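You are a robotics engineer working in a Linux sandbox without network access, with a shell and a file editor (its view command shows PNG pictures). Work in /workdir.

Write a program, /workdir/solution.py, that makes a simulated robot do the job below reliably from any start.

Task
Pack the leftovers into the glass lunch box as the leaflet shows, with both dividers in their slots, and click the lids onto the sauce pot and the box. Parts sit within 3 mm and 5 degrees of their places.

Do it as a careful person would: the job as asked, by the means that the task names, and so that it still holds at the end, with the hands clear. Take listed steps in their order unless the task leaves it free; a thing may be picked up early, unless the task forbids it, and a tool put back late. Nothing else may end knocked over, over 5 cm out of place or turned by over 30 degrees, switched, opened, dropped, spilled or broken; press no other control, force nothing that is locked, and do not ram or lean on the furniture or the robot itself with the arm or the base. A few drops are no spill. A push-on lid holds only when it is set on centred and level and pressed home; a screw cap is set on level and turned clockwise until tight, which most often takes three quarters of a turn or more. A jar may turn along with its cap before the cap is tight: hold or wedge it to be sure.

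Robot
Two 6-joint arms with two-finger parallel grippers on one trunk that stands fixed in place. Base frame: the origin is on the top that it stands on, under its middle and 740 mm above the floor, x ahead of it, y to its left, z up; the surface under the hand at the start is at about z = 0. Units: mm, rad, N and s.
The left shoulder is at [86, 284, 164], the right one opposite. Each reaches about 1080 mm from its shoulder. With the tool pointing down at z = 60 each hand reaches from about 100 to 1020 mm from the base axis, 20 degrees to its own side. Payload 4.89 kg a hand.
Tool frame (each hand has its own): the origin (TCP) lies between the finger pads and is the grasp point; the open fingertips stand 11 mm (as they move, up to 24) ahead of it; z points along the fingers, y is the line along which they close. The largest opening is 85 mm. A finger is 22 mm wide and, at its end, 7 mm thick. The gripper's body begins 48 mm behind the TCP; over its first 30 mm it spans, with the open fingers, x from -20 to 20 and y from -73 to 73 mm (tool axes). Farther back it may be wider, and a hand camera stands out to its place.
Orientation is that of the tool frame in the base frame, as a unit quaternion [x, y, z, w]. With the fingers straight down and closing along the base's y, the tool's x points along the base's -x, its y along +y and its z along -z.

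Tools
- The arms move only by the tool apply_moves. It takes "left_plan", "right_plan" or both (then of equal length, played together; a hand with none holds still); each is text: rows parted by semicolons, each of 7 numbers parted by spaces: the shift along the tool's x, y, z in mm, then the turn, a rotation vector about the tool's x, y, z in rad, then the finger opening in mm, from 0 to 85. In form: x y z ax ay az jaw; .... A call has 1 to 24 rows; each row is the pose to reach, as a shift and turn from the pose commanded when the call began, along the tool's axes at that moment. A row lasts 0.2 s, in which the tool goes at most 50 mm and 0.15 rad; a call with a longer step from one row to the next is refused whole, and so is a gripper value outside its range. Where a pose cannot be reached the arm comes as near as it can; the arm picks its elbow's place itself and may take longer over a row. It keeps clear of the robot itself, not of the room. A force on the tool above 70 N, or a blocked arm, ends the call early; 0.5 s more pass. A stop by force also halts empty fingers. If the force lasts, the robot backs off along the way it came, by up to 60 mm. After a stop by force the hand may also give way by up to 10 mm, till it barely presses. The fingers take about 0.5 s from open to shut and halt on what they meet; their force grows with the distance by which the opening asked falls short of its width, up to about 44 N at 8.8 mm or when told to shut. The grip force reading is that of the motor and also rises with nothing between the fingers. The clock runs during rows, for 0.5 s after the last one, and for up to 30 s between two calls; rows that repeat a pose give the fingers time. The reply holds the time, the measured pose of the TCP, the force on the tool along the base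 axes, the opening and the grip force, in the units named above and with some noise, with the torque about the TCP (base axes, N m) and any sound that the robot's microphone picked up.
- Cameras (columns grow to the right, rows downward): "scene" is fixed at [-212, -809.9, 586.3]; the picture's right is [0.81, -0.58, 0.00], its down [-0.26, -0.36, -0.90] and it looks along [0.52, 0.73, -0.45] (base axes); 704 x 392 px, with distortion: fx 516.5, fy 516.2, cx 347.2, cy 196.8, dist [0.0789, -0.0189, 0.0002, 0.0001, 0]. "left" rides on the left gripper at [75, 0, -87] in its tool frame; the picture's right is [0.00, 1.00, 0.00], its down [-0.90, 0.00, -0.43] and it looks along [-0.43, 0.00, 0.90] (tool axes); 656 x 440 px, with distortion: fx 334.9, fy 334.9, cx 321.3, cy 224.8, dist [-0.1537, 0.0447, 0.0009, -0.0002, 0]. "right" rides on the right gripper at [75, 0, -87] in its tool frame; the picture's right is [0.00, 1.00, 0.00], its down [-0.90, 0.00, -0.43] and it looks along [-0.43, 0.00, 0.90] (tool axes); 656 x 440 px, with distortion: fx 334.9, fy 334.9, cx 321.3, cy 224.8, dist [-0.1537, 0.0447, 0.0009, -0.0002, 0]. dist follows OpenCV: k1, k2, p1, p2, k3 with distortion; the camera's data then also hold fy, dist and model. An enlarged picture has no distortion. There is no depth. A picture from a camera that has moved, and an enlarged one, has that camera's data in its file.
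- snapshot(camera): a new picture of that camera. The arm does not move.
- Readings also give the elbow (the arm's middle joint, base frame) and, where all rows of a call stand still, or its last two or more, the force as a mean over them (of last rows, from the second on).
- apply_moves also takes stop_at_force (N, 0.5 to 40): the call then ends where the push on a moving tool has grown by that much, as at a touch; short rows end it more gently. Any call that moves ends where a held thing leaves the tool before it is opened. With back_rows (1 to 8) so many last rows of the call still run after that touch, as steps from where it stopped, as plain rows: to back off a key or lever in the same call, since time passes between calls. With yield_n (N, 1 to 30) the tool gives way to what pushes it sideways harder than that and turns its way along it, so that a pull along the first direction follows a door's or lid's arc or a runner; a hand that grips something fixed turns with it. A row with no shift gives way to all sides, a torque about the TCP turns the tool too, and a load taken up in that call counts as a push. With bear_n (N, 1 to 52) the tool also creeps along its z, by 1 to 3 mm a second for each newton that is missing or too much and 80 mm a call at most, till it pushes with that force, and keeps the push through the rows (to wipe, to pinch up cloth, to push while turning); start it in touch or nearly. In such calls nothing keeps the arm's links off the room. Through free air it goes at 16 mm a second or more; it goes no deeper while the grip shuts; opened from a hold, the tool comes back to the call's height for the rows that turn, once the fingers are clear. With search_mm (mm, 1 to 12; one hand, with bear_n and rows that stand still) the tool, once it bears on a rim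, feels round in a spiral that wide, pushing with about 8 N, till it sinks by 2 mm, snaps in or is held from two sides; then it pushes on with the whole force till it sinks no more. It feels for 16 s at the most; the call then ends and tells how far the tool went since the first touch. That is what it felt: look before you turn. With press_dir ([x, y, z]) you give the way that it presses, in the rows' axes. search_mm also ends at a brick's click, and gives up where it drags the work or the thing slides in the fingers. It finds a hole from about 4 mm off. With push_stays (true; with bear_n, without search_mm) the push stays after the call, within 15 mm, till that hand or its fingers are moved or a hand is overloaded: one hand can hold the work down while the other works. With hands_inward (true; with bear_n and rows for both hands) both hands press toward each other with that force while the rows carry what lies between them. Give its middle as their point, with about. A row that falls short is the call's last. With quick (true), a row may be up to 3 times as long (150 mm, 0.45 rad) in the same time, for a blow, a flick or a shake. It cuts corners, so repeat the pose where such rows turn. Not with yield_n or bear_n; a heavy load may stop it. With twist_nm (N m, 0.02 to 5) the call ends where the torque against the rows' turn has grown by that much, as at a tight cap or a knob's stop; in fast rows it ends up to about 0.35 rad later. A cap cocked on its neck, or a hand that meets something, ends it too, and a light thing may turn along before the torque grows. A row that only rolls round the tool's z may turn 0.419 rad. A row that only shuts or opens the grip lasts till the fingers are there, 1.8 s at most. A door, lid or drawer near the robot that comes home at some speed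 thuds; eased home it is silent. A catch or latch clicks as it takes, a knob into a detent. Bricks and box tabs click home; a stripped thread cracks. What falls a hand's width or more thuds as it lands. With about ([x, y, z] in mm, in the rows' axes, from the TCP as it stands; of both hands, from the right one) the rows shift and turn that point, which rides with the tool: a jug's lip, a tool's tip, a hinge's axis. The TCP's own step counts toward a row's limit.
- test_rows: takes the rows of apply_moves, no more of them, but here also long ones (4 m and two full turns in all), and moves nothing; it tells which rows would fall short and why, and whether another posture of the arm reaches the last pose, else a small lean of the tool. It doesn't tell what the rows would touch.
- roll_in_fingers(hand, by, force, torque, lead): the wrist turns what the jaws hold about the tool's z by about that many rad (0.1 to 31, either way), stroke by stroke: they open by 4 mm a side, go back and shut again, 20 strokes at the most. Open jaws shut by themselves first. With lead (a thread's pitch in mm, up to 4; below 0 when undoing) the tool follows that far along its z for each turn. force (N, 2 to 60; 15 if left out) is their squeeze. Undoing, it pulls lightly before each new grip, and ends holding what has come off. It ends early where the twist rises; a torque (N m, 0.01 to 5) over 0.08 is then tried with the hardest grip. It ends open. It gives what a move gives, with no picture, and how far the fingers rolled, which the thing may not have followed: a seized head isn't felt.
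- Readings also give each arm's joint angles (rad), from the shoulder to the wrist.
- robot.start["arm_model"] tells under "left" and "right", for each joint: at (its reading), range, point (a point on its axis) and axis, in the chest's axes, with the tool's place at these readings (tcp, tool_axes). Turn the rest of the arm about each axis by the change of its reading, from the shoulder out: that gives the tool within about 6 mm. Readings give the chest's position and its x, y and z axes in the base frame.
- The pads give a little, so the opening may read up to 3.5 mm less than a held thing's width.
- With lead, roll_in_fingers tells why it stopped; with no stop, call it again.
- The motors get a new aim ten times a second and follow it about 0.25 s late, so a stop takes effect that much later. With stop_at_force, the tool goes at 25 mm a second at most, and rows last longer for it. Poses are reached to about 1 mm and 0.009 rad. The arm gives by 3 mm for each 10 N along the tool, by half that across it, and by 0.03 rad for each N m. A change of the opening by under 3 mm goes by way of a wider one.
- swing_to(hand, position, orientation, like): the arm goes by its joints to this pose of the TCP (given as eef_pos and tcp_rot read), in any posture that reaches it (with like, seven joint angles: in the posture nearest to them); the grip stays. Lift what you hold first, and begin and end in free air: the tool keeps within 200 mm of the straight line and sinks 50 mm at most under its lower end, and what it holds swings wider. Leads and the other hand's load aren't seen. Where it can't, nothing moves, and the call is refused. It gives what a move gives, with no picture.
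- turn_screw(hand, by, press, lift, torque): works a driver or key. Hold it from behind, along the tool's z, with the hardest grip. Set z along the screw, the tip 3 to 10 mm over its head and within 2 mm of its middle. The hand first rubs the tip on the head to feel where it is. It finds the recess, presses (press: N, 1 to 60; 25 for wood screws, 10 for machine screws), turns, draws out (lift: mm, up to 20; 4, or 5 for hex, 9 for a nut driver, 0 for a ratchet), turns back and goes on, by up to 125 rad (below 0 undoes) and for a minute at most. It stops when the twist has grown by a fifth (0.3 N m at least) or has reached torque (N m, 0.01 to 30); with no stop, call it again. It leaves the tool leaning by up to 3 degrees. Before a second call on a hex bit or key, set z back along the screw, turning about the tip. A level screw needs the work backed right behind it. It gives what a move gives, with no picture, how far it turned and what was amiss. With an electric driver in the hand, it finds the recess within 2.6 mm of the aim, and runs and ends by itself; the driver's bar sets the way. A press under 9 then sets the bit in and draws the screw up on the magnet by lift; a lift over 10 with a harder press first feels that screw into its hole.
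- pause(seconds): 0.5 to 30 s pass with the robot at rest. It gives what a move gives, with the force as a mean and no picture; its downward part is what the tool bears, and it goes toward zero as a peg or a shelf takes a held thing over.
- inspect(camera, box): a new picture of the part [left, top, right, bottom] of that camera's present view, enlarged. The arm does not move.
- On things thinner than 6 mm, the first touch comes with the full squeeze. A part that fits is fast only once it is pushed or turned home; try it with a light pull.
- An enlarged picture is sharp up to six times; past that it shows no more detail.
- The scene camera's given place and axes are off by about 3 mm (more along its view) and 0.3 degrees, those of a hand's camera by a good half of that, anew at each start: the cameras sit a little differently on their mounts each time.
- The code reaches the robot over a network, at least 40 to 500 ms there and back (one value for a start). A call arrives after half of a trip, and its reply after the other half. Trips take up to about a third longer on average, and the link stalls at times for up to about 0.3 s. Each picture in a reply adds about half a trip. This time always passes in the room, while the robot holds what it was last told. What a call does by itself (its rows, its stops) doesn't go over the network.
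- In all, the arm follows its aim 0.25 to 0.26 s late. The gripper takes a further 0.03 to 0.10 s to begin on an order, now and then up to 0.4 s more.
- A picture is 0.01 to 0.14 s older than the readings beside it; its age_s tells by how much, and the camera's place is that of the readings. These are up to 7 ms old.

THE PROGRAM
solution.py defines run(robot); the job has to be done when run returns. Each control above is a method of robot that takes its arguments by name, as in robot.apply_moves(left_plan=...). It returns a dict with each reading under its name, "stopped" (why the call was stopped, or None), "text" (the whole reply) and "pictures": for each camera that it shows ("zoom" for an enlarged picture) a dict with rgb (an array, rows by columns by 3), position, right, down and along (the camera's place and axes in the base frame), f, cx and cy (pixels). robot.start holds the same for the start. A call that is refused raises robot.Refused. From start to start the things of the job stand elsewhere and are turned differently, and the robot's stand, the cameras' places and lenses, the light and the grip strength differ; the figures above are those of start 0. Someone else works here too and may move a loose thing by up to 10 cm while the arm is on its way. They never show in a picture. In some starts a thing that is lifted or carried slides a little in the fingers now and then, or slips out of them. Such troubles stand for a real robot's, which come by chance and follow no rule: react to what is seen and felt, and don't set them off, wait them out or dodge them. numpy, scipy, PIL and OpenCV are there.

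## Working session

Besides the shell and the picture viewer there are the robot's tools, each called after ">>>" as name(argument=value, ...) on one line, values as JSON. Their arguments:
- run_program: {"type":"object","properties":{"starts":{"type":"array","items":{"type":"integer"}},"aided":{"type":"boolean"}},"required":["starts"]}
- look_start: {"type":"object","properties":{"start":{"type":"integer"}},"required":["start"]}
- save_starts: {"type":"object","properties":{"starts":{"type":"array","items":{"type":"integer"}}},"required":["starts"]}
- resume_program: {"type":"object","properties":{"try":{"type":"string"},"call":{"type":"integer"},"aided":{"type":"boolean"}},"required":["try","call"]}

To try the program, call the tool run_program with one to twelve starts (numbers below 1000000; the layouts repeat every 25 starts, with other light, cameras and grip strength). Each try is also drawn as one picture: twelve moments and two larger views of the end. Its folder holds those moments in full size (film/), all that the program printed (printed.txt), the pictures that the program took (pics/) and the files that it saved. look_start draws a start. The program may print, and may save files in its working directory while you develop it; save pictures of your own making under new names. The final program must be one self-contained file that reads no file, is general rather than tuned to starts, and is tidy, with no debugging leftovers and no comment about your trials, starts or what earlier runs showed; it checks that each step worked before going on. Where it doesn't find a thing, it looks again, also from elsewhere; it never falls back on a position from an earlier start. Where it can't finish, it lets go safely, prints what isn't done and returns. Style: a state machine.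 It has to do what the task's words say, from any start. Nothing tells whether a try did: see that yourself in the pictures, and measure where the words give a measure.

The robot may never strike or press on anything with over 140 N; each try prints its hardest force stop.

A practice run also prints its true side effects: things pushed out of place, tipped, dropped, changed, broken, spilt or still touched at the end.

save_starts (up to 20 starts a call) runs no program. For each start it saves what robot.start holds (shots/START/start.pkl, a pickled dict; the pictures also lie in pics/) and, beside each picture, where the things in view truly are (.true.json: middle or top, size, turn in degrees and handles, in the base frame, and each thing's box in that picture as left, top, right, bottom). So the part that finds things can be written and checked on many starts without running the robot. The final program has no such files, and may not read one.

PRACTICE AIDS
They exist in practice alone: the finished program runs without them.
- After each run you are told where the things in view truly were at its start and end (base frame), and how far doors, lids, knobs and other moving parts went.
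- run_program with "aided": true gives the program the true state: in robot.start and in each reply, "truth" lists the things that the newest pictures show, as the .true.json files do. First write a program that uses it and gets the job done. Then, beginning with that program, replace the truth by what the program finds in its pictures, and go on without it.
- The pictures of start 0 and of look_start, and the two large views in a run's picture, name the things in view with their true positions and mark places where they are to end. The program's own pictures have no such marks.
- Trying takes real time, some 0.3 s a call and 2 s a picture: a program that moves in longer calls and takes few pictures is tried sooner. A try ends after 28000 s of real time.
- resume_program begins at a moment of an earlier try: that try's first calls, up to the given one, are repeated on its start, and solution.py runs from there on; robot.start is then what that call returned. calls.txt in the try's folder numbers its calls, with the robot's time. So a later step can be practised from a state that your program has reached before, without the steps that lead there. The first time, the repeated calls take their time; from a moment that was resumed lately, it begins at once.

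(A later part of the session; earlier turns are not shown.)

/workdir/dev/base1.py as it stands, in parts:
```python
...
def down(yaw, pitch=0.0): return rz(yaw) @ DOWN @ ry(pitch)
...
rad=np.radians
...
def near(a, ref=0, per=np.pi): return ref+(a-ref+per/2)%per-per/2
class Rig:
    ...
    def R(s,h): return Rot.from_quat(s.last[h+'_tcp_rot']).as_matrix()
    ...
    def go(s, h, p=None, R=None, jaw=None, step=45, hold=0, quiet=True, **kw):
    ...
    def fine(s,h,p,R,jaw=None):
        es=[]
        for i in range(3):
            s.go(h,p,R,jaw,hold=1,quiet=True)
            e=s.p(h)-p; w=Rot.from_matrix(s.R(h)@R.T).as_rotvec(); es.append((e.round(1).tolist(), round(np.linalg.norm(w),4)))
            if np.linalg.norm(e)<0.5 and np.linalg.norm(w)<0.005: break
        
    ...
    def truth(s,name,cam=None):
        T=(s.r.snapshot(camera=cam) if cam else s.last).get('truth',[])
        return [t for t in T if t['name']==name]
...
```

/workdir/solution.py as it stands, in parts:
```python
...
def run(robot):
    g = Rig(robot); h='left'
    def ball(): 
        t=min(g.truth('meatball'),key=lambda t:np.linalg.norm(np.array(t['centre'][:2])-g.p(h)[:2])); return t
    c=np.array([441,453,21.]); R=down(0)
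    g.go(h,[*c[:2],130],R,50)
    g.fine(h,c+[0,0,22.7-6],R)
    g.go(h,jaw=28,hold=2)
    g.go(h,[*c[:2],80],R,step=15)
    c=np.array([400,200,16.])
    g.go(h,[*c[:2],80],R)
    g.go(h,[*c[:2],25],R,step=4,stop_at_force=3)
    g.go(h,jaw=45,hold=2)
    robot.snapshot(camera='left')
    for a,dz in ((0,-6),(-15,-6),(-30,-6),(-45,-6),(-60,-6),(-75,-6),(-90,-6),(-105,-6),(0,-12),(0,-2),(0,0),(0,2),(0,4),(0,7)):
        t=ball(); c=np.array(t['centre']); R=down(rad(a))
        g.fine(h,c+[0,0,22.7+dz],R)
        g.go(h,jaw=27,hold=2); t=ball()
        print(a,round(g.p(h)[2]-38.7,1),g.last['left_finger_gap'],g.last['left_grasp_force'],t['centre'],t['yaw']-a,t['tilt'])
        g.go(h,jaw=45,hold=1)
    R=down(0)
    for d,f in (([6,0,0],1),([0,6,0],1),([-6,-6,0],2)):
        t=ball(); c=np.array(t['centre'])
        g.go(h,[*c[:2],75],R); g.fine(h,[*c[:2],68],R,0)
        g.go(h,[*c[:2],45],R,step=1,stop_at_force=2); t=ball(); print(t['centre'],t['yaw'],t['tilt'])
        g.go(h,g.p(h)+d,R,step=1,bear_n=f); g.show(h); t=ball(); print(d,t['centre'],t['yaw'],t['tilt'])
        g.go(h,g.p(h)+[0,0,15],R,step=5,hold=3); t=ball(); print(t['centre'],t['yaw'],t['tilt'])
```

>>> resume_program(try="runs/007_start1", call=48, aided=true)

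```text
start 1: the program crashed; ended at 81 s after 10 calls; force stops 0; side effects: none; picture: runs/010_start1/film.png
truly, at the start (base frame, mm): glass lunch box middle [384.0, 38.0, 30.0], turned 13.0 degrees; divider middle [233.0, 230.0, 31.0], turned -89.0 degrees; divider middle [234.0, 182.0, 31.0], turned -89.0 degrees; meatball middle [509.0, 404.0, 21.0], turned -94.0 degrees; meatball middle [499.0, 537.0, 16.0], turned -8.0 degrees; meatball middle [441.0, 453.0, 21.0], turned -13.0 degrees; cornbread middle [166.0, 61.0, 17.0], turned 170.0 degrees; sauce pot middle [216.0, -104.0, 18.0], turned 115.0 degrees; sauce pot lid middle [329.0, -101.0, 6.0], turned -177.0 degrees; lunch box lid middle [265.0, -301.0, 21.0], turned -49.0 degrees; leaflet middle [620.0, -10.0, 133.0], turned -90.0 degrees; supper plate middle [445.0, 385.0, 10.0], turned -93.0 degrees
truly, at the end (base frame, mm): glass lunch box middle [384.0, 37.0, 30.0], turned 13.0 degrees; divider middle [355.0, 29.0, 31.0], turned -167.0 degrees; divider middle [414.0, 43.0, 31.0], turned -167.0 degrees; meatball middle [509.0, 404.0, 21.0], turned -94.0 degrees; meatball middle [499.0, 537.0, 16.0], turned -8.0 degrees; meatball middle [400.0, 198.0, 16.0], turned -13.0 degrees; cornbread middle [166.0, 61.0, 17.0], turned 170.0 degrees; sauce pot middle [216.0, -104.0, 18.0], turned 115.0 degrees; sauce pot lid middle [329.0, -101.0, 6.0], turned -177.0 degrees; lunch box lid middle [265.0, -301.0, 21.0], turned -49.0 degrees; drying block middle [234.0, 206.0, 12.0], turned -89.0 degrees; supper plate middle [445.0, 385.0, 10.0], turned -93.0 degrees; leaflet middle [620.0, -10.0, 133.0], turned -90.0 degrees
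[400. 200.  25.] left t 79.0 got [400.3, 199.6, 32.6] F [0.1, 0.2, 1.5] T [-0.01, 0.0, -0.01] gap 33.8 10.2 stop stopped in row 14 (left hand): the force on the tool changed by as muc []
Traceback (most recent call last):
  File "solution.py", line 80, in run
    t=ball(); c=np.array(t['centre']); R=down(rad(a))
  File "solution.py", line 68, in ball
    t=min(g.truth('meatball'),key=lambda t:np.linalg.norm(np.array(t['centre'][:2])-g.p(h)[:2])); return t
ValueError: min() iterable argument is empty
```

```bash
cd /workdir; sed -i "s/^    robot.snapshot(camera='left')/    robot.snapshot(camera='left'); g.go(h)/" solution.py
```

```text
(no output)
```

>>> resume_program(try="runs/007_start1", call=48, aided=true)

```text
start 1: the program ran to its end; ended at 207 s after 100 calls; force stops 0; side effects: none; picture: runs/011_start1/film.png
truly, at the start (base frame, mm): glass lunch box middle [384.0, 38.0, 30.0], turned 13.0 degrees; divider middle [233.0, 230.0, 31.0], turned -89.0 degrees; divider middle [234.0, 182.0, 31.0], turned -89.0 degrees; meatball middle [509.0, 404.0, 21.0], turned -94.0 degrees; meatball middle [499.0, 537.0, 16.0], turned -8.0 degrees; meatball middle [441.0, 453.0, 21.0], turned -13.0 degrees; cornbread middle [166.0, 61.0, 17.0], turned 170.0 degrees; sauce pot middle [216.0, -104.0, 18.0], turned 115.0 degrees; sauce pot lid middle [329.0, -101.0, 6.0], turned -177.0 degrees; lunch box lid middle [265.0, -301.0, 21.0], turned -49.0 degrees; leaflet middle [620.0, -10.0, 133.0], turned -90.0 degrees; supper plate middle [445.0, 385.0, 10.0], turned -93.0 degrees
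truly, at the end (base frame, mm): glass lunch box middle [384.0, 37.0, 30.0], turned 13.0 degrees; divider middle [355.0, 29.0, 31.0], turned -167.0 degrees; divider middle [414.0, 43.0, 31.0], turned -167.0 degrees; meatball middle [509.0, 404.0, 21.0], turned -94.0 degrees; meatball middle [499.0, 537.0, 16.0], turned -8.0 degrees; meatball middle [399.0, 202.0, 16.0], turned -13.0 degrees; cornbread middle [166.0, 61.0, 17.0], turned 170.0 degrees; sauce pot middle [216.0, -104.0, 18.0], turned 115.0 degrees; sauce pot lid middle [329.0, -101.0, 6.0], turned -177.0 degrees; lunch box lid middle [265.0, -301.0, 21.0], turned -49.0 degrees; drying block middle [234.0, 206.0, 12.0], turned -89.0 degrees; supper plate middle [445.0, 385.0, 10.0], turned -93.0 degrees; leaflet middle [620.0, -10.0, 133.0], turned -90.0 degrees
[400. 200.  25.] left t 79.2 got [400.1, 200.0, 32.3] F [0.3, 1.1, 0.0] T [0.0, -0.01, 0.01] gap 33.4 9.2 stop stopped in row 14 (left hand): the force on the tool changed by as muc []
0 -6.4 33.5 12.3 [401.0, 199.0, 16.0] -13.0 2
-15 -5.4 32.2 10.1 [401.0, 199.0, 16.0] 2.0 1
-30 -6.0 33.6 12.7 [401.0, 199.0, 16.0] 17.0 2
-45 -5.8 32.8 9.6 [401.0, 200.0, 16.0] 32.0 1
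-60 -5.5 33.9 11.9 [400.0, 200.0, 16.0] 47.0 3
-75 -6.7 33.3 12.3 [399.0, 200.0, 16.0] 62.0 2
-90 -6.0 32.8 10.7 [399.0, 199.0, 16.0] 77.0 2
-105 -6.4 33.7 11.5 [399.0, 199.0, 16.0] 92.0 2
0 -12.2 33.8 12.6 [400.0, 199.0, 16.0] -13.0 2
0 -2.3 33.8 12.3 [400.0, 200.0, 16.0] -13.0 2
0 -0.6 33.4 12.0 [400.0, 201.0, 16.0] -13.0 2
0 1.7 31.9 7.8 [400.0, 202.0, 16.0] -13.0 0
0 4.1 30.4 5.6 [400.0, 202.0, 16.0] -13.0 0
0 6.5 29.0 3.4 [399.0, 202.0, 16.0] -13.0 0
[399. 202.  45.] left t 179.1 got [398.9, 201.5, 55.9] F [0.8, -0.1, 0.4] T [-0.02, -0.02, 0.01] gap 0.3 16.0 stop stopped in row 17 (left hand): the force on the tool changed by as muc []
[399.0, 202.0, 16.0] -13.0 0
 left t 181.2 got [404.3, 201.4, 56.8] F [-1.0, 0.3, 2.1] T [0.01, 0.01, 0.01] gap 0.3 11.1 stop None []
[6, 0, 0] [402.0, 202.0, 17.0] -13.0 8
[399.0, 202.0, 16.0] -13.0 0
[399. 202.  45.] left t 191.0 got [399.1, 202.1, 55.9] F [0.6, -0.7, 0.6] T [-0.01, -0.02, 0.0] gap 0.3 16.5 stop stopped in row 14 (left hand): the force on the tool changed by as muc []
[399.0, 202.0, 16.0] -13.0 0
 left t 192.9 got [398.8, 208.1, 56.1] F [0.3, -1.0, -0.9] T [0.01, 0.02, 0.03] gap 0.3 15.9 stop None []
[0, 6, 0] [399.0, 202.0, 16.0] -13.0 0
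[399.0, 202.0, 16.0] -13.0 0
[399. 202.  45.] left t 202.6 got [400.2, 200.9, 56.0] F [-0.3, 0.1, -0.2] T [0.0, 0.0, 0.01] gap 0.3 16.0 stop stopped in row 14 (left hand): the force on the tool changed by as muc []
[399.0, 202.0, 16.0] -13.0 0
 left t 205.1 got [393.5, 195.2, 56.3] F [0.8, -0.9, -0.2] T [0.04, -0.04, 0.01] gap 0.3 16.3 stop None []
[-6, -6, 0] [399.0, 201.0, 16.0] -13.0 5
[399.0, 202.0, 16.0] -13.0 0
```

```bash
cd /workdir; cat dev/base1.py > solution.py; cat >> solution.py <<'EOF'
import json
def run(robot):
    g = Rig(robot); known={}
    def note(T,tag):
        for t in T:
            if t['name'] in ('meatball','divider'):
                L=known.setdefault(t['name'],[])
                if not any(np.linalg.norm(np.array(t['centre'])-o['centre'])<4 for o in L):
                    L.append(t)
                    if tag: print('NEW',tag,t['name'],t['centre'],t['yaw'],t['tilt'])
            else:
                o=known.get(t['name'])
                if o and np.linalg.norm(np.array(t['centre'])-o[0]['centre'])>4: print('MOVED',tag,t['name'],o[0]['centre'],o[0]['yaw'],t['centre'],t['yaw'],t['tilt'])
                known[t['name']]=[t]
    for h,s in (('left',1),('right',-1)):
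        g.go(h,[380,s*300,430],down(0,0.0),hold=1)
    for h,s in (('left',1),('right',-1)):
        for p,a in (([400,300,430],0.0),([340,300,430],0.5),([400,80,430],0.5),([400,80,430],0.0)):
            g.go(h,[p[0],s*p[1],p[2]],down(0,a),hold=1); note(robot.snapshot(camera=h)['truth'],'')
        g.go(h,[520,s*340,480],down(0))
    json.dump(known,open('known.json','w'))
    h='right'
    for name,z,op,cl,dy in (('sauce pot lid',22,65,40,None),('sauce pot',41,65,34,None),('lunch box lid',48,45,0,0),('divider',58,30,0,90)):
        t=min(known[name],key=lambda t:t['centre'][1])
        def cur(cam=None):
            if cam: robot.snapshot(camera=cam); g.go(h)
            L=g.truth(name)
            return min(L,key=lambda t:np.linalg.norm(np.array(t['centre'])-g.p(h))) if L else None
        for zz in (250,160,110,z+28):
            for it in range(2):
                c=np.array(t['centre']); R=down(0.5 if dy is None else near(rad(t['yaw']+dy),0.5))
                g.go(h,[*c[:2],zz],R,op,hold=1); t=cur('right' if zz>200 else None); note(g.last['truth'],'z%d'%zz)
                if np.linalg.norm(c-t['centre'])<3: break
        g.fine(h,[*c[:2],zz],R)
        if np.linalg.norm(g.p(h)-[*c[:2],zz])>4: print('unreachable',name); g.go(h,g.p(h)+[0,0,80]); continue
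        g.go(h,[*c[:2],z],R,step=5,stop_at_force=5); note(g.last['truth'],'down')
        g.go(h,jaw=cl,hold=2)
        def rel(tag):
            t=cur()
            if t is None: print('unseen'); return
            print(name,tag,(g.R(h).T@(np.array(t['centre'])-g.p(h))).round(0),round(np.degrees(near(rad(t['yaw'])-np.arctan2(-g.R(h)[1,0],-g.R(h)[0,0])))),t['tilt'],'gap',g.last['right_finger_gap'],g.last['right_grasp_force'],g.last.get('heard',''), t['centre'] if g.last['stopped'] else '')
            return g.last['stopped']
        rel('closed'); lost=False
        for k,p in enumerate(([*c[:2],80],[*c[:2],135],[380,-250,135],[380,0,135],[380,-250,135],[*c[:2],135],[*c[:2],z+25])):
            g.go(h,p,R,step=25)
            if rel(k): lost=True; break
        if lost:
            g.go(h,jaw=op,hold=4); print('after',cur('right')); g.go(h,g.p(h)+[0,0,60]); continue
        g.fine(h,[*c[:2],z+25],R)
        g.go(h,[*c[:2],z-3],R,step=5,stop_at_force=4); g.go(h,jaw=op,hold=2); g.go(h,[*c[:2],160],R)
EOF
```

```text
(no output)
```

>>> run_program(starts=[0,2,3,4,5,6,7,8,9,10,11,12], aided=true)

```text
start 0: the program ran to its end; ended at 148 s after 110 calls; force stops 0; side effects: none; picture: runs/012_start0/film.png
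truly, at the start (base frame, mm): glass lunch box middle [368.0, -19.0, 30.0], turned 43.0 degrees; divider middle [297.0, 145.0, 31.0], turned -71.0 degrees; meatball middle [125.0, 235.0, 16.0], turned -66.0 degrees; meatball middle [460.0, 130.0, 16.0], turned -84.0 degrees; meatball middle [497.0, 366.0, 21.0], turned 16.0 degrees; cornbread middle [233.0, 447.0, 17.0], turned -37.0 degrees; sauce pot lid middle [436.0, -231.0, 6.0], turned 102.0 degrees; lunch box lid middle [444.0, -378.0, 21.0], turned 161.0 degrees; supper plate middle [421.0, 370.0, 10.0], turned -82.0 degrees; leaflet middle [614.0, 9.0, 133.0], turned -93.0 degrees; drying block middle [289.0, 167.0, 12.0], turned -71.0 degrees
truly, at the end (base frame, mm): glass lunch box middle [368.0, -19.0, 30.0], turned 43.0 degrees; divider middle [281.0, 191.0, 31.0], turned -71.0 degrees; divider middle [297.0, 145.0, 31.0], turned -71.0 degrees; meatball middle [125.0, 235.0, 16.0], turned -66.0 degrees; meatball middle [460.0, 130.0, 16.0], turned -84.0 degrees; meatball middle [497.0, 366.0, 21.0], turned 16.0 degrees; cornbread middle [233.0, 447.0, 17.0], turned -37.0 degrees; sauce pot middle [136.0, -124.0, 18.0], turned 153.0 degrees; sauce pot lid middle [439.0, -207.0, 6.0], turned 135.0 degrees; lunch box lid middle [359.0, -346.0, 21.0], turned 160.0 degrees; drying block middle [289.0, 168.0, 12.0], turned -71.0 degrees; supper plate middle [421.0, 370.0, 10.0], turned -82.0 degrees; leaflet middle [614.0, 9.0, 133.0], turned -93.0 degrees
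MOVED z50 lunch box lid [444.0, -378.0, 21.0] 161.0 [359.0, -347.0, 21.0] 160.0 0
sauce pot lid closed [ 0. -0. 16.] 73 0 gap 50.1 38.1  
sauce pot lid 0 [ 0. -0. 17.] 73 0 gap 50.1 38.1  
sauce pot lid 1 [ 0. -0. 17.] 73 0 gap 50.1 38.8  
sauce pot lid 2 [ -1.   1. 112.] 88 11 gap 49.1 0.1 thud 
[380.   0. 135.] right t 39.0 got [381.9, -208.8, 136.5] F [0.5, 0.2, -0.2] T [0.01, 0.0, 0.01] gap 39.9 0.1 stop stopped in row 3 (right hand): the held thing left the tool; the comma []
sauce pot lid 3 [-51. -25. 130.] -73 180 gap 39.9 0.1  [439.0, -207.0, 6.0]
after {'name': 'sauce pot lid', 'centre': [439.0, -207.0, 6.0], 'size': [50.0, 50.0, 11.0], 'yaw': 135.0, 'tilt': 180, 'foot_top_z': [0.0, 11.0]}
MOVED z250 sauce pot lid [436.0, -231.0, 6.0] 102.0 [439.0, -207.0, 6.0] 135.0 180
sauce pot closed [-1.  0. 25.] -53 0 gap 43.1 43.5  
sauce pot 0 [-1.  0. 25.] -53 0 gap 43.1 43.1  
sauce pot 1 [-1. -0. 25.] -53 0 gap 43.1 43.0  
sauce pot 2 [-0. -0. 21.] -55 0 gap 42.8 42.3  
sauce pot 3 [-1. -0. 21.] -55 0 gap 42.8 42.6  
sauce pot 4 [-1.  0. 15.] -56 0 gap 42.4 41.8  
sauce pot 5 [-1.  0. 15.] -56 0 gap 42.4 41.2  
sauce pot 6 [-1.  0. 15.] -56 0 gap 42.4 41.4  
lunch box lid closed [ 0. -0. 27.] 0 0 gap 14.0 44.0  
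lunch box lid 0 [ 0. -0. 30.] 0 0 gap 14.0 43.9  
lunch box lid 1 [ 1.  0. 30.] 0 0 gap 14.0 44.0  
lunch box lid 2 [ 1. -0. 30.] 0 0 gap 14.0 43.2  
lunch box lid 3 [ 1.  0. 31.] -1 0 gap 14.0 43.4  
lunch box lid 4 [ 1. -0. 30.] 0 0 gap 14.0 43.9  
lunch box lid 5 [ 1.  1. 30.] 0 0 gap 14.0 43.4  
lunch box lid 6 [ 1.  0. 30.] 0 0 gap 14.0 43.9  
[ 359. -347.   45.] right t 106.6 got [359.1, -346.6, 50.5] F [1.0, 0.0, -0.4] T [0.0, 0.0, 0.0] gap 14.0 43.7 stop stopped in row 6 (right hand): the force on the tool changed by as muc []
divider closed [ 1. -0. 28.] -90 0 gap 3.9 39.8  
divider 0 [ 1. -0. 29.] 90 0 gap 3.9 39.4  
divider 1 [ 0.  0. 28.] -90 0 gap 3.9 39.9  
divider 2 [ 1.  0. 28.] -90 0 gap 3.9 40.2  
divider 3 [ 0. -1. 28.] 90 0 gap 3.9 39.9  
divider 4 [ 0.  0. 28.] -90 0 gap 3.9 39.5  
divider 5 [ 1. -0. 28.] 90 0 gap 3.9 39.8  
divider 6 [-0.  0. 29.] -90 0 gap 3.9 40.1  
[297. 145.  55.] right t 145.3 got [297.5, 145.3, 59.0] F [0.4, 0.4, 0.8] T [0.01, 0.01, 0.0] gap 3.9 39.5 stop stopped in row 6 (right hand): the force on the tool changed by as muc []

start 2: the program ran to its end; ended at 133 s after 95 calls; force stops 0; side effects: none; picture: runs/012_start2/film.png
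truly, at the start (base frame, mm): glass lunch box middle [363.0, -159.0, 30.0], turned -88.0 degrees; divider middle [287.0, 113.0, 31.0], turned -118.0 degrees; divider middle [265.0, 71.0, 31.0], turned -118.0 degrees; meatball middle [434.0, 183.0, 16.0], turned 118.0 degrees; meatball middle [293.0, 373.0, 21.0], turned 169.0 degrees; meatball middle [424.0, 517.0, 16.0], turned 23.0 degrees; cornbread middle [505.0, 297.0, 17.0], turned -19.0 degrees; sauce pot middle [205.0, -91.0, 18.0], turned -43.0 degrees; sauce pot lid middle [423.0, 63.0, 6.0], turned 124.0 degrees; lunch box lid middle [255.0, -437.0, 21.0], turned 43.0 degrees; leaflet middle [618.0, -5.0, 133.0], turned -89.0 degrees; supper plate middle [360.0, 342.0, 10.0], turned -90.0 degrees; drying block middle [276.0, 92.0, 12.0], turned -118.0 degrees
truly, at the end (base frame, mm): glass lunch box middle [363.0, -159.0, 30.0], turned -88.0 degrees; divider middle [288.0, 114.0, 31.0], turned -118.0 degrees; divider middle [264.0, 71.0, 31.0], turned -118.0 degrees; meatball middle [434.0, 183.0, 16.0], turned 118.0 degrees; meatball middle [293.0, 373.0, 21.0], turned 169.0 degrees; meatball middle [424.0, 517.0, 16.0], turned 23.0 degrees; cornbread middle [505.0, 297.0, 17.0], turned -19.0 degrees; sauce pot middle [167.0, -172.0, 18.0], turned -29.0 degrees; sauce pot lid middle [423.0, 64.0, 6.0], turned 124.0 degrees; lunch box lid middle [255.0, -437.0, 21.0], turned 43.0 degrees; drying block middle [276.0, 92.0, 12.0], turned -118.0 degrees; supper plate middle [360.0, 342.0, 10.0], turned -90.0 degrees; leaflet middle [618.0, -5.0, 133.0], turned -89.0 degrees
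sauce pot lid closed [-1. -0. 16.] -85 0 gap 49.7 18.9  
sauce pot lid 0 [-0.  1. 16.] -85 1 gap 49.7 18.7  
sauce pot lid 1 [-1.  0. 17.] -85 1 gap 49.7 19.3  
sauce pot lid 2 [-1.  0. 16.] -85 0 gap 49.7 19.0  
sauce pot lid 3 [-1.  0. 17.] -85 0 gap 49.7 19.2  
sauce pot lid 4 [-1. -0. 16.] -85 0 gap 49.7 19.3  
sauce pot lid 5 [-1.  0. 16.] -85 1 gap 49.7 18.7  
sauce pot lid 6 [-1.  0. 16.] -85 0 gap 49.7 18.9  
[423.  63.  19.] right t 59.4 got [423.1, 63.4, 21.5] F [0.2, 0.1, 0.5] T [0.02, 0.03, -0.03] gap 49.7 18.8 stop stopped in row 6 (right hand): the force on the tool changed by as muc []
MOVED z69 sauce pot [205.0, -91.0, 18.0] -43.0 [166.0, -160.0, 18.0] -25.0 0
MOVED z69 sauce pot [166.0, -160.0, 18.0] -25.0 [164.0, -164.0, 18.0] -25.0 0
sauce pot closed [ 4.  0. 24.] -55 0 gap 43.3 20.7  
[ 166. -160.   80.] right t 79.5 got [166.4, -160.6, 79.0] F [-0.1, 0.1, -0.3] T [-0.01, 0.03, -0.01] gap 33.9 0.0 stop stopped in row 2 (right hand): the held thing left the tool; the comma []
sauce pot 0 [  5. -10.  61.] -58 0 gap 33.9 0.0  [167.0, -172.0, 18.0]
after {'name': 'sauce pot', 'centre': [167.0, -172.0, 18.0], 'size': [44.0, 44.0, 36.0], 'yaw': -29.0, 'tilt': 0, 'foot_top_z': [0.0, 36.0]}
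MOVED z250 sauce pot [164.0, -164.0, 18.0] -25.0 [167.0, -172.0, 18.0] -29.0 0
unreachable lunch box lid
divider closed [ 1. -1. 27.] 90 0 gap 3.9 17.5  
divider 0 [ 1.  0. 28.] -90 0 gap 3.9 17.0  
divider 1 [ 1.  0. 28.] 90 0 gap 3.9 17.1  
divider 2 [ 1.  0. 28.] 90 0 gap 3.9 16.7  
divider 3 [ 1. -0. 27.] 90 0 gap 3.9 17.7  
divider 4 [ 1. -0. 27.] -90 0 gap 3.9 17.0  
divider 5 [ 0.  0. 32.] 90 0 gap 3.9 17.1  
divider 6 [ 1.  0. 32.] 90 0 gap 3.9 17.7  
[265.  71.  55.] right t 130.4 got [265.3, 71.1, 62.1] F [0.7, -0.2, 1.1] T [-0.01, 0.02, -0.01] gap 3.9 17.1 stop stopped in row 6 (right hand): the force on the tool changed by as muc []

start 3: the program ran to its end; ended at 184 s after 112 calls; force stops 0; side effects: none; picture: runs/012_start3/film.png
truly, at the start (base frame, mm): glass lunch box middle [187.0, 76.0, 30.0], turned 9.0 degrees; divider middle [271.0, 250.0, 31.0], turned -81.0 degrees; divider middle [279.0, 203.0, 31.0], turned -81.0 degrees; meatball middle [515.0, 325.0, 16.0], turned -65.0 degrees; meatball middle [453.0, 325.0, 16.0], turned 145.0 degrees; meatball middle [433.0, 103.0, 16.0], turned -55.0 degrees; cornbread middle [553.0, 419.0, 17.0], turned -34.0 degrees; sauce pot middle [213.0, -180.0, 18.0], turned -50.0 degrees; sauce pot lid middle [343.0, -21.0, 6.0], turned -29.0 degrees; lunch box lid middle [488.0, -265.0, 21.0], turned 164.0 degrees; leaflet middle [605.0, 61.0, 133.0], turned -92.0 degrees; supper plate middle [360.0, 442.0, 10.0], turned -90.0 degrees; drying block middle [275.0, 226.0, 12.0], turned -81.0 degrees
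truly, at the end (base frame, mm): glass lunch box middle [187.0, 76.0, 30.0], turned 9.0 degrees; divider middle [271.0, 250.0, 31.0], turned -81.0 degrees; divider middle [278.0, 202.0, 31.0], turned -81.0 degrees; meatball middle [515.0, 325.0, 16.0], turned -65.0 degrees; meatball middle [453.0, 325.0, 16.0], turned 145.0 degrees; meatball middle [433.0, 103.0, 16.0], turned -55.0 degrees; cornbread middle [553.0, 419.0, 17.0], turned -34.0 degrees; sauce pot middle [213.0, -180.0, 18.0], turned -50.0 degrees; sauce pot lid middle [344.0, -21.0, 6.0], turned -29.0 degrees; lunch box lid middle [489.0, -266.0, 21.0], turned 164.0 degrees; drying block middle [275.0, 226.0, 12.0], turned -81.0 degrees; supper plate middle [360.0, 442.0, 10.0], turned -90.0 degrees; leaflet middle [605.0, 61.0, 133.0], turned -92.0 degrees
sauce pot lid closed [-0.  0. 15.] -57 0 gap 49.3 35.6  
sauce pot lid 0 [-0. -1. 15.] -57 0 gap 49.3 36.2  
sauce pot lid 1 [ 0. -0. 17.] -57 0 gap 49.3 35.7  
sauce pot lid 2 [ 0.  0. 16.] -57 0 gap 49.3 36.1  
sauce pot lid 3 [-0.  0. 16.] -57 0 gap 49.3 36.3  
sauce pot lid 4 [ 0.  0. 16.] -57 0 gap 49.3 36.4  
sauce pot lid 5 [ 0. -0. 16.] -57 0 gap 49.3 35.9  
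sauce pot lid 6 [-0.  1. 16.] -57 0 gap 49.3 36.2  
[343. -21.  19.] right t 64.9 got [343.5, -20.7, 21.2] F [0.4, -0.2, 0.1] T [-0.01, -0.02, 0.02] gap 49.3 36.3 stop stopped in row 6 (right hand): the force on the tool changed by as muc []
sauce pot closed [ 1.  0. 23.] -79 0 gap 42.8 33.6  
sauce pot 0 [-0. -1. 23.] -79 1 gap 42.8 33.7  
sauce pot 1 [-0.  0. 23.] -78 1 gap 42.8 33.5  
sauce pot 2 [ 0. -0. 23.] -79 0 gap 42.8 33.6  
sauce pot 3 [ 0.  0. 23.] -79 1 gap 42.8 33.6  
sauce pot 4 [ 0.  0. 23.] -78 0 gap 42.8 33.6  
sauce pot 5 [ 0. -1. 23.] -79 0 gap 42.8 33.4  
sauce pot 6 [ 0. -0. 23.] -79 0 gap 42.8 33.6  
[ 213. -180.   38.] right t 103.8 got [212.7, -179.3, 40.8] F [-0.6, 0.5, -0.1] T [0.06, 0.01, 0.0] gap 42.8 34.0 stop stopped in row 6 (right hand): the force on the tool changed by as muc []
lunch box lid closed [-0.  0. 27.] 0 0 gap 13.9 41.8  
lunch box lid 0 [-0.  0. 27.] 0 0 gap 13.9 41.8  
lunch box lid 1 [-0.  0. 27.] 0 0 gap 13.9 41.8  
lunch box lid 2 [ 1.  0. 27.] 0 0 gap 13.9 41.3  
lunch box lid 3 [ 0.  0. 28.] 0 0 gap 13.9 41.1  
lunch box lid 4 [-0.  0. 27.] 0 0 gap 13.9 41.9  
lunch box lid 5 [-0. -0. 27.] 0 0 gap 13.9 42.1  
lunch box lid 6 [-0.  0. 27.] 0 0 gap 13.9 41.7  
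[ 488. -265.   45.] right t 137.8 got [489.1, -265.8, 47.9] F [0.8, -0.4, 1.4] T [-0.16, -0.09, -0.01] gap 13.9 41.7 stop stopped in row 6 (right hand): the force on the tool changed by as muc []
divider closed [ 0. -0. 27.] 90 0 gap 4.0 37.8  
divider 0 [ 1. -1. 28.] 90 1 gap 4.0 37.7  
divider 1 [ 0.  0. 28.] 90 0 gap 4.0 38.4  
divider 2 [ 1.  0. 28.] 90 0 gap 4.0 38.0  
divider 3 [ 1.  0. 28.] 90 0 gap 4.0 37.5  
divider 4 [ 1. -0. 28.] -90 0 gap 4.0 37.4  
divider 5 [ 1. -0. 28.] -90 0 gap 4.0 37.9  
divider 6 [ 1. -0. 28.] -90 0 gap 4.0 37.9  
[279. 203.  55.] right t 180.9 got [279.3, 202.6, 58.4] F [1.0, 0.1, -0.3] T [0.01, 0.03, 0.01] gap 4.0 37.6 stop stopped in row 6 (right hand): the force on the tool changed by as muc []

start 4: the program ran to its end; ended at 175 s after 117 calls; force stops 0; side effects: none; picture: runs/012_start4/film.png
truly, at the start (base frame, mm): glass lunch box middle [290.0, -130.0, 30.0], turned 170.0 degrees; divider middle [251.0, 124.0, 31.0], turned -85.0 degrees; divider middle [255.0, 76.0, 31.0], turned -85.0 degrees; meatball middle [328.0, 228.0, 21.0], turned 86.0 degrees; meatball middle [414.0, 149.0, 16.0], turned -165.0 degrees; meatball middle [449.0, 304.0, 16.0], turned 111.0 degrees; cornbread middle [66.0, 103.0, 17.0], turned -95.0 degrees; sauce pot middle [114.0, -102.0, 18.0], turned -96.0 degrees; sauce pot lid middle [399.0, 21.0, 6.0], turned -46.0 degrees; lunch box lid middle [343.0, -386.0, 21.0], turned -12.0 degrees; leaflet middle [576.0, -10.0, 133.0], turned -90.0 degrees; supper plate middle [310.0, 292.0, 10.0], turned -90.0 degrees
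truly, at the end (base frame, mm): glass lunch box middle [290.0, -130.0, 30.0], turned 170.0 degrees; divider middle [251.0, 125.0, 31.0], turned -85.0 degrees; divider middle [256.0, 77.0, 31.0], turned -85.0 degrees; meatball middle [328.0, 228.0, 21.0], turned 86.0 degrees; meatball middle [414.0, 149.0, 16.0], turned -165.0 degrees; meatball middle [449.0, 304.0, 16.0], turned 111.0 degrees; cornbread middle [66.0, 103.0, 17.0], turned -95.0 degrees; sauce pot middle [25.0, -138.0, 18.0], turned -96.0 degrees; sauce pot lid middle [399.0, 21.0, 6.0], turned -47.0 degrees; lunch box lid middle [342.0, -385.0, 21.0], turned -12.0 degrees; drying block middle [253.0, 101.0, 12.0], turned -85.0 degrees; supper plate middle [310.0, 292.0, 10.0], turned -90.0 degrees; leaflet middle [576.0, -10.0, 133.0], turned -90.0 degrees
sauce pot lid closed [-0. -0. 15.] -76 0 gap 49.8 32.5  
sauce pot lid 0 [-1. -0. 16.] -76 0 gap 49.8 32.3  
sauce pot lid 1 [-0. -0. 15.] -76 0 gap 49.8 32.9  
sauce pot lid 2 [ 0. -0. 15.] -75 0 gap 49.8 32.2  
sauce pot lid 3 [ 0.  0. 15.] -76 0 gap 49.8 32.4  
sauce pot lid 4 [-0. -0. 15.] -76 0 gap 49.8 32.4  
sauce pot lid 5 [ 0.  0. 16.] -76 0 gap 49.8 32.5  
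sauce pot lid 6 [-0. -0. 15.] -75 1 gap 49.8 32.5  
[399.  21.  19.] right t 58.5 got [398.5, 20.9, 21.4] F [0.2, 0.4, 0.6] T [0.01, -0.03, 0.01] gap 49.8 32.9 stop stopped in row 6 (right hand): the force on the tool changed by as muc []
MOVED z69 sauce pot [114.0, -102.0, 18.0] -96.0 [53.0, -127.0, 18.0] -97.0 0
MOVED z69 sauce pot [53.0, -127.0, 18.0] -97.0 [25.0, -138.0, 18.0] -96.0 0
sauce pot closed [29.  3. 24.] 55 0 gap 33.9 0.2  
sauce pot 0 [29.  4. 60.] 55 0 gap 33.9 0.0  
sauce pot 1 [ 30.   2. 119.] 55 0 gap 33.9 0.1  
sauce pot 2 [260. 270. 115.] 55 0 gap 33.9 0.0  
sauce pot 3 [376.  47. 120.] 56 0 gap 33.9 0.0  
sauce pot 4 [260. 268. 116.] 55 0 gap 33.9 0.0  
sauce pot 5 [ 28.   8. 117.] 55 0 gap 33.9 0.1  
sauce pot 6 [27.  3. 47.] 55 0 gap 33.9 0.0  
lunch box lid closed [ 1. -0. 27.] 0 0 gap 14.1 36.8  
lunch box lid 0 [ 0.  0. 26.] 0 0 gap 14.1 36.9  
lunch box lid 1 [ 1. -0. 27.] -1 0 gap 14.1 36.7  
lunch box lid 2 [ 1. -0. 27.] 0 0 gap 14.1 37.1  
lunch box lid 3 [-0. -0. 27.] 0 0 gap 14.1 36.1  
lunch box lid 4 [ 1.  0. 27.] 0 0 gap 14.1 36.7  
lunch box lid 5 [-0. -0. 27.] 0 0 gap 14.1 37.2  
lunch box lid 6 [ 0.  1. 27.] 0 0 gap 14.1 36.9  
[ 343. -386.   45.] right t 133.5 got [342.2, -385.2, 47.4] F [0.2, 0.5, -0.5] T [-0.01, -0.09, 0.04] gap 14.1 36.7 stop stopped in row 6 (right hand): the force on the tool changed by as muc []
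divider closed [-2. -0. 28.] 90 0 gap 4.3 33.2  
divider 0 [-2.  0. 28.] 90 0 gap 4.3 32.9  
divider 1 [-2. -0. 28.] 90 0 gap 4.3 32.9  
divider 2 [-2.  0. 28.] -90 0 gap 4.3 33.0  
divider 3 [-2.  0. 28.] 90 0 gap 4.3 33.1  
divider 4 [-1. -0. 28.] 90 0 gap 4.3 32.9  
divider 5 [-1.  0. 29.] 90 0 gap 4.3 33.1  
divider 6 [-2.  0. 28.] 90 0 gap 4.3 32.6  
[255.  76.  55.] right t 172.1 got [254.1, 76.9, 58.5] F [0.5, 0.4, 0.6] T [0.01, 0.09, 0.01] gap 4.3 33.0 stop stopped in row 6 (right hand): the force on the tool changed by as muc []

start 5: the program ran to its end; ended at 181 s after 116 calls; force stops 0; side effects: none; picture: runs/012_start5/film.png
truly, at the start (base frame, mm): glass lunch box middle [369.0, 42.0, 30.0], turned 9.0 degrees; divider middle [186.0, 252.0, 31.0], turned -55.0 degrees; divider middle [213.0, 212.0, 31.0], turned -55.0 degrees; meatball middle [522.0, 438.0, 16.0], turned 33.0 degrees; meatball middle [473.0, 562.0, 16.0], turned 85.0 degrees; meatball middle [364.0, 437.0, 21.0], turned 97.0 degrees; cornbread middle [329.0, 230.0, 17.0], turned 52.0 degrees; sauce pot middle [400.0, -101.0, 18.0], turned -32.0 degrees; sauce pot lid middle [181.0, 69.0, 6.0], turned 19.0 degrees; lunch box lid middle [200.0, -177.0, 21.0], turned 19.0 degrees; supper plate middle [359.0, 435.0, 10.0], turned -90.0 degrees; leaflet middle [607.0, 171.0, 133.0], turned -89.0 degrees; drying block middle [199.0, 232.0, 12.0], turned -55.0 degrees
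truly, at the end (base frame, mm): glass lunch box middle [369.0, 42.0, 30.0], turned 9.0 degrees; divider middle [186.0, 251.0, 31.0], turned -55.0 degrees; divider middle [214.0, 212.0, 31.0], turned -55.0 degrees; meatball middle [522.0, 438.0, 16.0], turned 33.0 degrees; meatball middle [473.0, 562.0, 16.0], turned 85.0 degrees; meatball middle [364.0, 437.0, 21.0], turned 97.0 degrees; cornbread middle [329.0, 230.0, 17.0], turned 52.0 degrees; sauce pot middle [401.0, -100.0, 18.0], turned -32.0 degrees; sauce pot lid middle [130.0, 131.0, 6.0], turned 18.0 degrees; lunch box lid middle [200.0, -176.0, 21.0], turned 19.0 degrees; drying block middle [200.0, 232.0, 12.0], turned -55.0 degrees; supper plate middle [359.0, 435.0, 10.0], turned -90.0 degrees; leaflet middle [607.0, 171.0, 133.0], turned -89.0 degrees
0 0
MOVED z50 sauce pot lid [130.0, 132.0, 6.0] 17.0 [126.0, 137.0, 6.0] 17.0 0
sauce pot lid closed [-0. -0. 17.] -10 0 gap 49.7 20.7  
sauce pot lid 0 [ 0.  1. 17.] -10 0 gap 49.7 21.0  
sauce pot lid 1 [ 0. -0. 17.] -11 1 gap 49.7 21.1  
sauce pot lid 2 [ 1.  0. 18.] -11 1 gap 49.7 20.7  
sauce pot lid 3 [-0.  0. 18.] -10 1 gap 49.7 21.4  
sauce pot lid 4 [-0.  1. 17.] -11 0 gap 49.7 21.1  
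sauce pot lid 5 [ 0.  1. 17.] -11 0 gap 49.7 20.7  
sauce pot lid 6 [ 0.  0. 17.] -10 0 gap 49.7 20.8  
[130. 132.  19.] right t 64.7 got [129.9, 131.5, 23.1] F [0.4, 1.0, 0.4] T [-0.02, -0.02, 0.01] gap 49.7 20.6 stop stopped in row 6 (right hand): the force on the tool changed by as muc []
MOVED z250 sauce pot lid [126.0, 137.0, 6.0] 17.0 [130.0, 131.0, 6.0] 18.0 0
sauce pot closed [-1.  0. 24.] -61 0 gap 43.3 19.9  
sauce pot 0 [-1. -0. 24.] -60 1 gap 43.3 19.7  
sauce pot 1 [-1.  0. 24.] -60 1 gap 43.3 19.7  
sauce pot 2 [-2.  0. 24.] -60 0 gap 43.3 20.2  
sauce pot 3 [-1. -0. 24.] -61 1 gap 43.3 19.9  
sauce pot 4 [-1.  0. 24.] -60 0 gap 43.3 19.8  
sauce pot 5 [-2. -0. 25.] -60 1 gap 43.3 19.8  
sauce pot 6 [-2. -0. 24.] -60 1 gap 43.3 19.6  
[ 400. -101.   38.] right t 101.0 got [400.3, -100.9, 42.1] F [0.5, 0.3, 0.7] T [0.04, 0.01, -0.01] gap 43.3 19.7 stop stopped in row 6 (right hand): the force on the tool changed by as muc []
lunch box lid closed [ 1. -0. 27.] 0 0 gap 14.3 23.5  
lunch box lid 0 [ 1.  0. 27.] 0 1 gap 14.3 23.8  
lunch box lid 1 [ 1.  0. 27.] 0 0 gap 14.3 23.6  
lunch box lid 2 [ 1.  0. 27.] 0 0 gap 14.3 23.9  
lunch box lid 3 [ 1.  0. 27.] 0 0 gap 14.3 23.6  
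lunch box lid 4 [ 1.  0. 27.] 0 0 gap 14.3 23.9  
lunch box lid 5 [ 1.  0. 27.] 0 0 gap 14.3 23.4  
lunch box lid 6 [ 2. -0. 27.] 0 0 gap 14.3 23.2  
[ 200. -177.   45.] right t 137.3 got [200.6, -175.9, 47.5] F [-1.0, 0.2, 2.0] T [0.12, -0.19, -0.01] gap 14.3 23.4 stop stopped in row 6 (right hand): the force on the tool changed by as muc []
divider closed [-0. -0. 27.] 90 0 gap 4.0 20.2  
divider 0 [-0. -0. 28.] 90 0 gap 4.0 20.3  
divider 1 [-1.  0. 28.] -90 0 gap 4.0 19.7  
divider 2 [-1. -0. 28.] 90 0 gap 4.0 20.5  
divider 3 [-0.  0. 28.] 90 0 gap 4.0 20.0  
divider 4 [ 0.  0. 28.] -90 0 gap 4.0 19.9  
divider 5 [ 0. -0. 28.] -90 0 gap 4.0 20.2  
divider 6 [-0.  0. 28.] -90 0 gap 4.0 20.0  
[213. 212.  55.] right t 177.6 got [213.1, 211.9, 58.3] F [0.1, -0.7, 1.0] T [0.04, -0.01, -0.03] gap 4.0 19.9 stop stopped in row 6 (right hand): the force on the tool changed by as muc []

start 6: the program ran to its end; ended at 186 s after 114 calls; force stops 0; side effects: none; picture: runs/012_start6/film.png
truly, at the start (base frame, mm): glass lunch box middle [220.0, -40.0, 30.0], turned 167.0 degrees; divider middle [224.0, 149.0, 31.0], turned -72.0 degrees; divider middle [239.0, 104.0, 31.0], turned -72.0 degrees; meatball middle [411.0, 139.0, 16.0], turned 165.0 degrees; meatball middle [601.0, 382.0, 16.0], turned -75.0 degrees; cornbread middle [84.0, 160.0, 17.0], turned -95.0 degrees; sauce pot middle [392.0, -59.0, 18.0], turned 173.0 degrees; sauce pot lid middle [402.0, 24.0, 6.0], turned -3.0 degrees; lunch box lid middle [287.0, -300.0, 21.0], turned -30.0 degrees; leaflet middle [619.0, -78.0, 133.0], turned -88.0 degrees; supper plate middle [360.0, 342.0, 10.0], turned -90.0 degrees; drying block middle [231.0, 127.0, 12.0], turned -72.0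 degrees
truly, at the end (base frame, mm): glass lunch box middle [220.0, -40.0, 30.0], turned 167.0 degrees; divider middle [224.0, 150.0, 31.0], turned -72.0 degrees; divider middle [239.0, 104.0, 31.0], turned -72.0 degrees; meatball middle [239.0, 349.0, 16.0], turned -171.0 degrees; meatball middle [411.0, 139.0, 16.0], turned 165.0 degrees; meatball middle [601.0, 382.0, 16.0], turned -75.0 degrees; cornbread middle [84.0, 160.0, 17.0], turned -95.0 degrees; sauce pot middle [394.0, -59.0, 18.0], turned 173.0 degrees; sauce pot lid middle [403.0, 24.0, 6.0], turned -3.0 degrees; lunch box lid middle [287.0, -301.0, 21.0], turned -30.0 degrees; drying block middle [231.0, 127.0, 12.0], turned -72.0 degrees; supper plate middle [360.0, 342.0, 10.0], turned -90.0 degrees; leaflet middle [619.0, -78.0, 133.0], turned -88.0 degrees
sauce pot lid closed [-0.  1. 16.] -32 0 gap 49.7 37.5  
sauce pot lid 0 [ 0.  0. 16.] -31 1 gap 49.7 36.7  
sauce pot lid 1 [ 0. -0. 16.] -31 1 gap 49.7 36.8  
sauce pot lid 2 [-1.  0. 16.] -32 0 gap 49.7 36.8  
sauce pot lid 3 [ 0.  0. 17.] -32 0 gap 49.7 36.4  
sauce pot lid 4 [ 1. -0. 17.] -31 0 gap 49.7 36.8  
sauce pot lid 5 [ 0.  0. 16.] -32 0 gap 49.7 36.8  
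sauce pot lid 6 [-0. -0. 17.] -32 0 gap 49.7 37.4  
[402.  24.  19.] right t 65.3 got [402.7, 23.9, 21.8] F [0.8, -0.3, 0.9] T [0.03, 0.03, -0.01] gap 49.7 37.0 stop stopped in row 6 (right hand): the force on the tool changed by as muc []
sauce pot closed [-2.  0. 23.] -35 0 gap 42.8 34.4  
sauce pot 0 [-2.  0. 23.] -35 0 gap 42.8 34.9  
sauce pot 1 [-3. -0. 22.] -35 0 gap 42.8 34.3  
sauce pot 2 [-2. -0. 23.] -35 0 gap 42.8 35.0  
sauce pot 3 [-2. -0. 22.] -35 0 gap 42.8 34.4  
sauce pot 4 [-2.  0. 22.] -35 0 gap 42.8 34.7  
sauce pot 5 [-2.  0. 23.] -35 0 gap 42.8 34.3  
sauce pot 6 [-2. -0. 23.] -35 0 gap 42.8 34.8  
[392. -59.  38.] right t 104.3 got [392.7, -59.8, 40.9] F [0.0, -0.8, -0.1] T [-0.02, -0.01, -0.01] gap 42.8 34.6 stop stopped in row 6 (right hand): the force on the tool changed by as muc []
lunch box lid closed [-1. -0. 27.] 0 0 gap 14.2 42.6  
lunch box lid 0 [ 0.  0. 27.] 0 1 gap 14.2 42.5  
lunch box lid 1 [ 0. -0. 28.] 0 0 gap 14.2 42.8  
lunch box lid 2 [-0.  0. 28.] 0 0 gap 14.2 43.2  
lunch box lid 3 [ 0. -0. 27.] 0 0 gap 14.2 42.9  
lunch box lid 4 [-0.  0. 27.] 0 0 gap 14.2 42.5  
lunch box lid 5 [-0.  0. 27.] 0 0 gap 14.2 43.2  
lunch box lid 6 [-1.  1. 27.] 0 0 gap 14.2 42.6  
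[ 287. -300.   45.] right t 142.7 got [287.1, -300.6, 48.0] F [0.6, -0.4, -1.1] T [-0.01, -0.02, -0.02] gap 14.2 42.4 stop stopped in row 6 (right hand): the force on the tool changed by as muc []
divider closed [ 1.  0. 28.] -90 0 gap 4.0 38.3  
divider 0 [ 1.  0. 29.] -90 0 gap 4.0 38.9  
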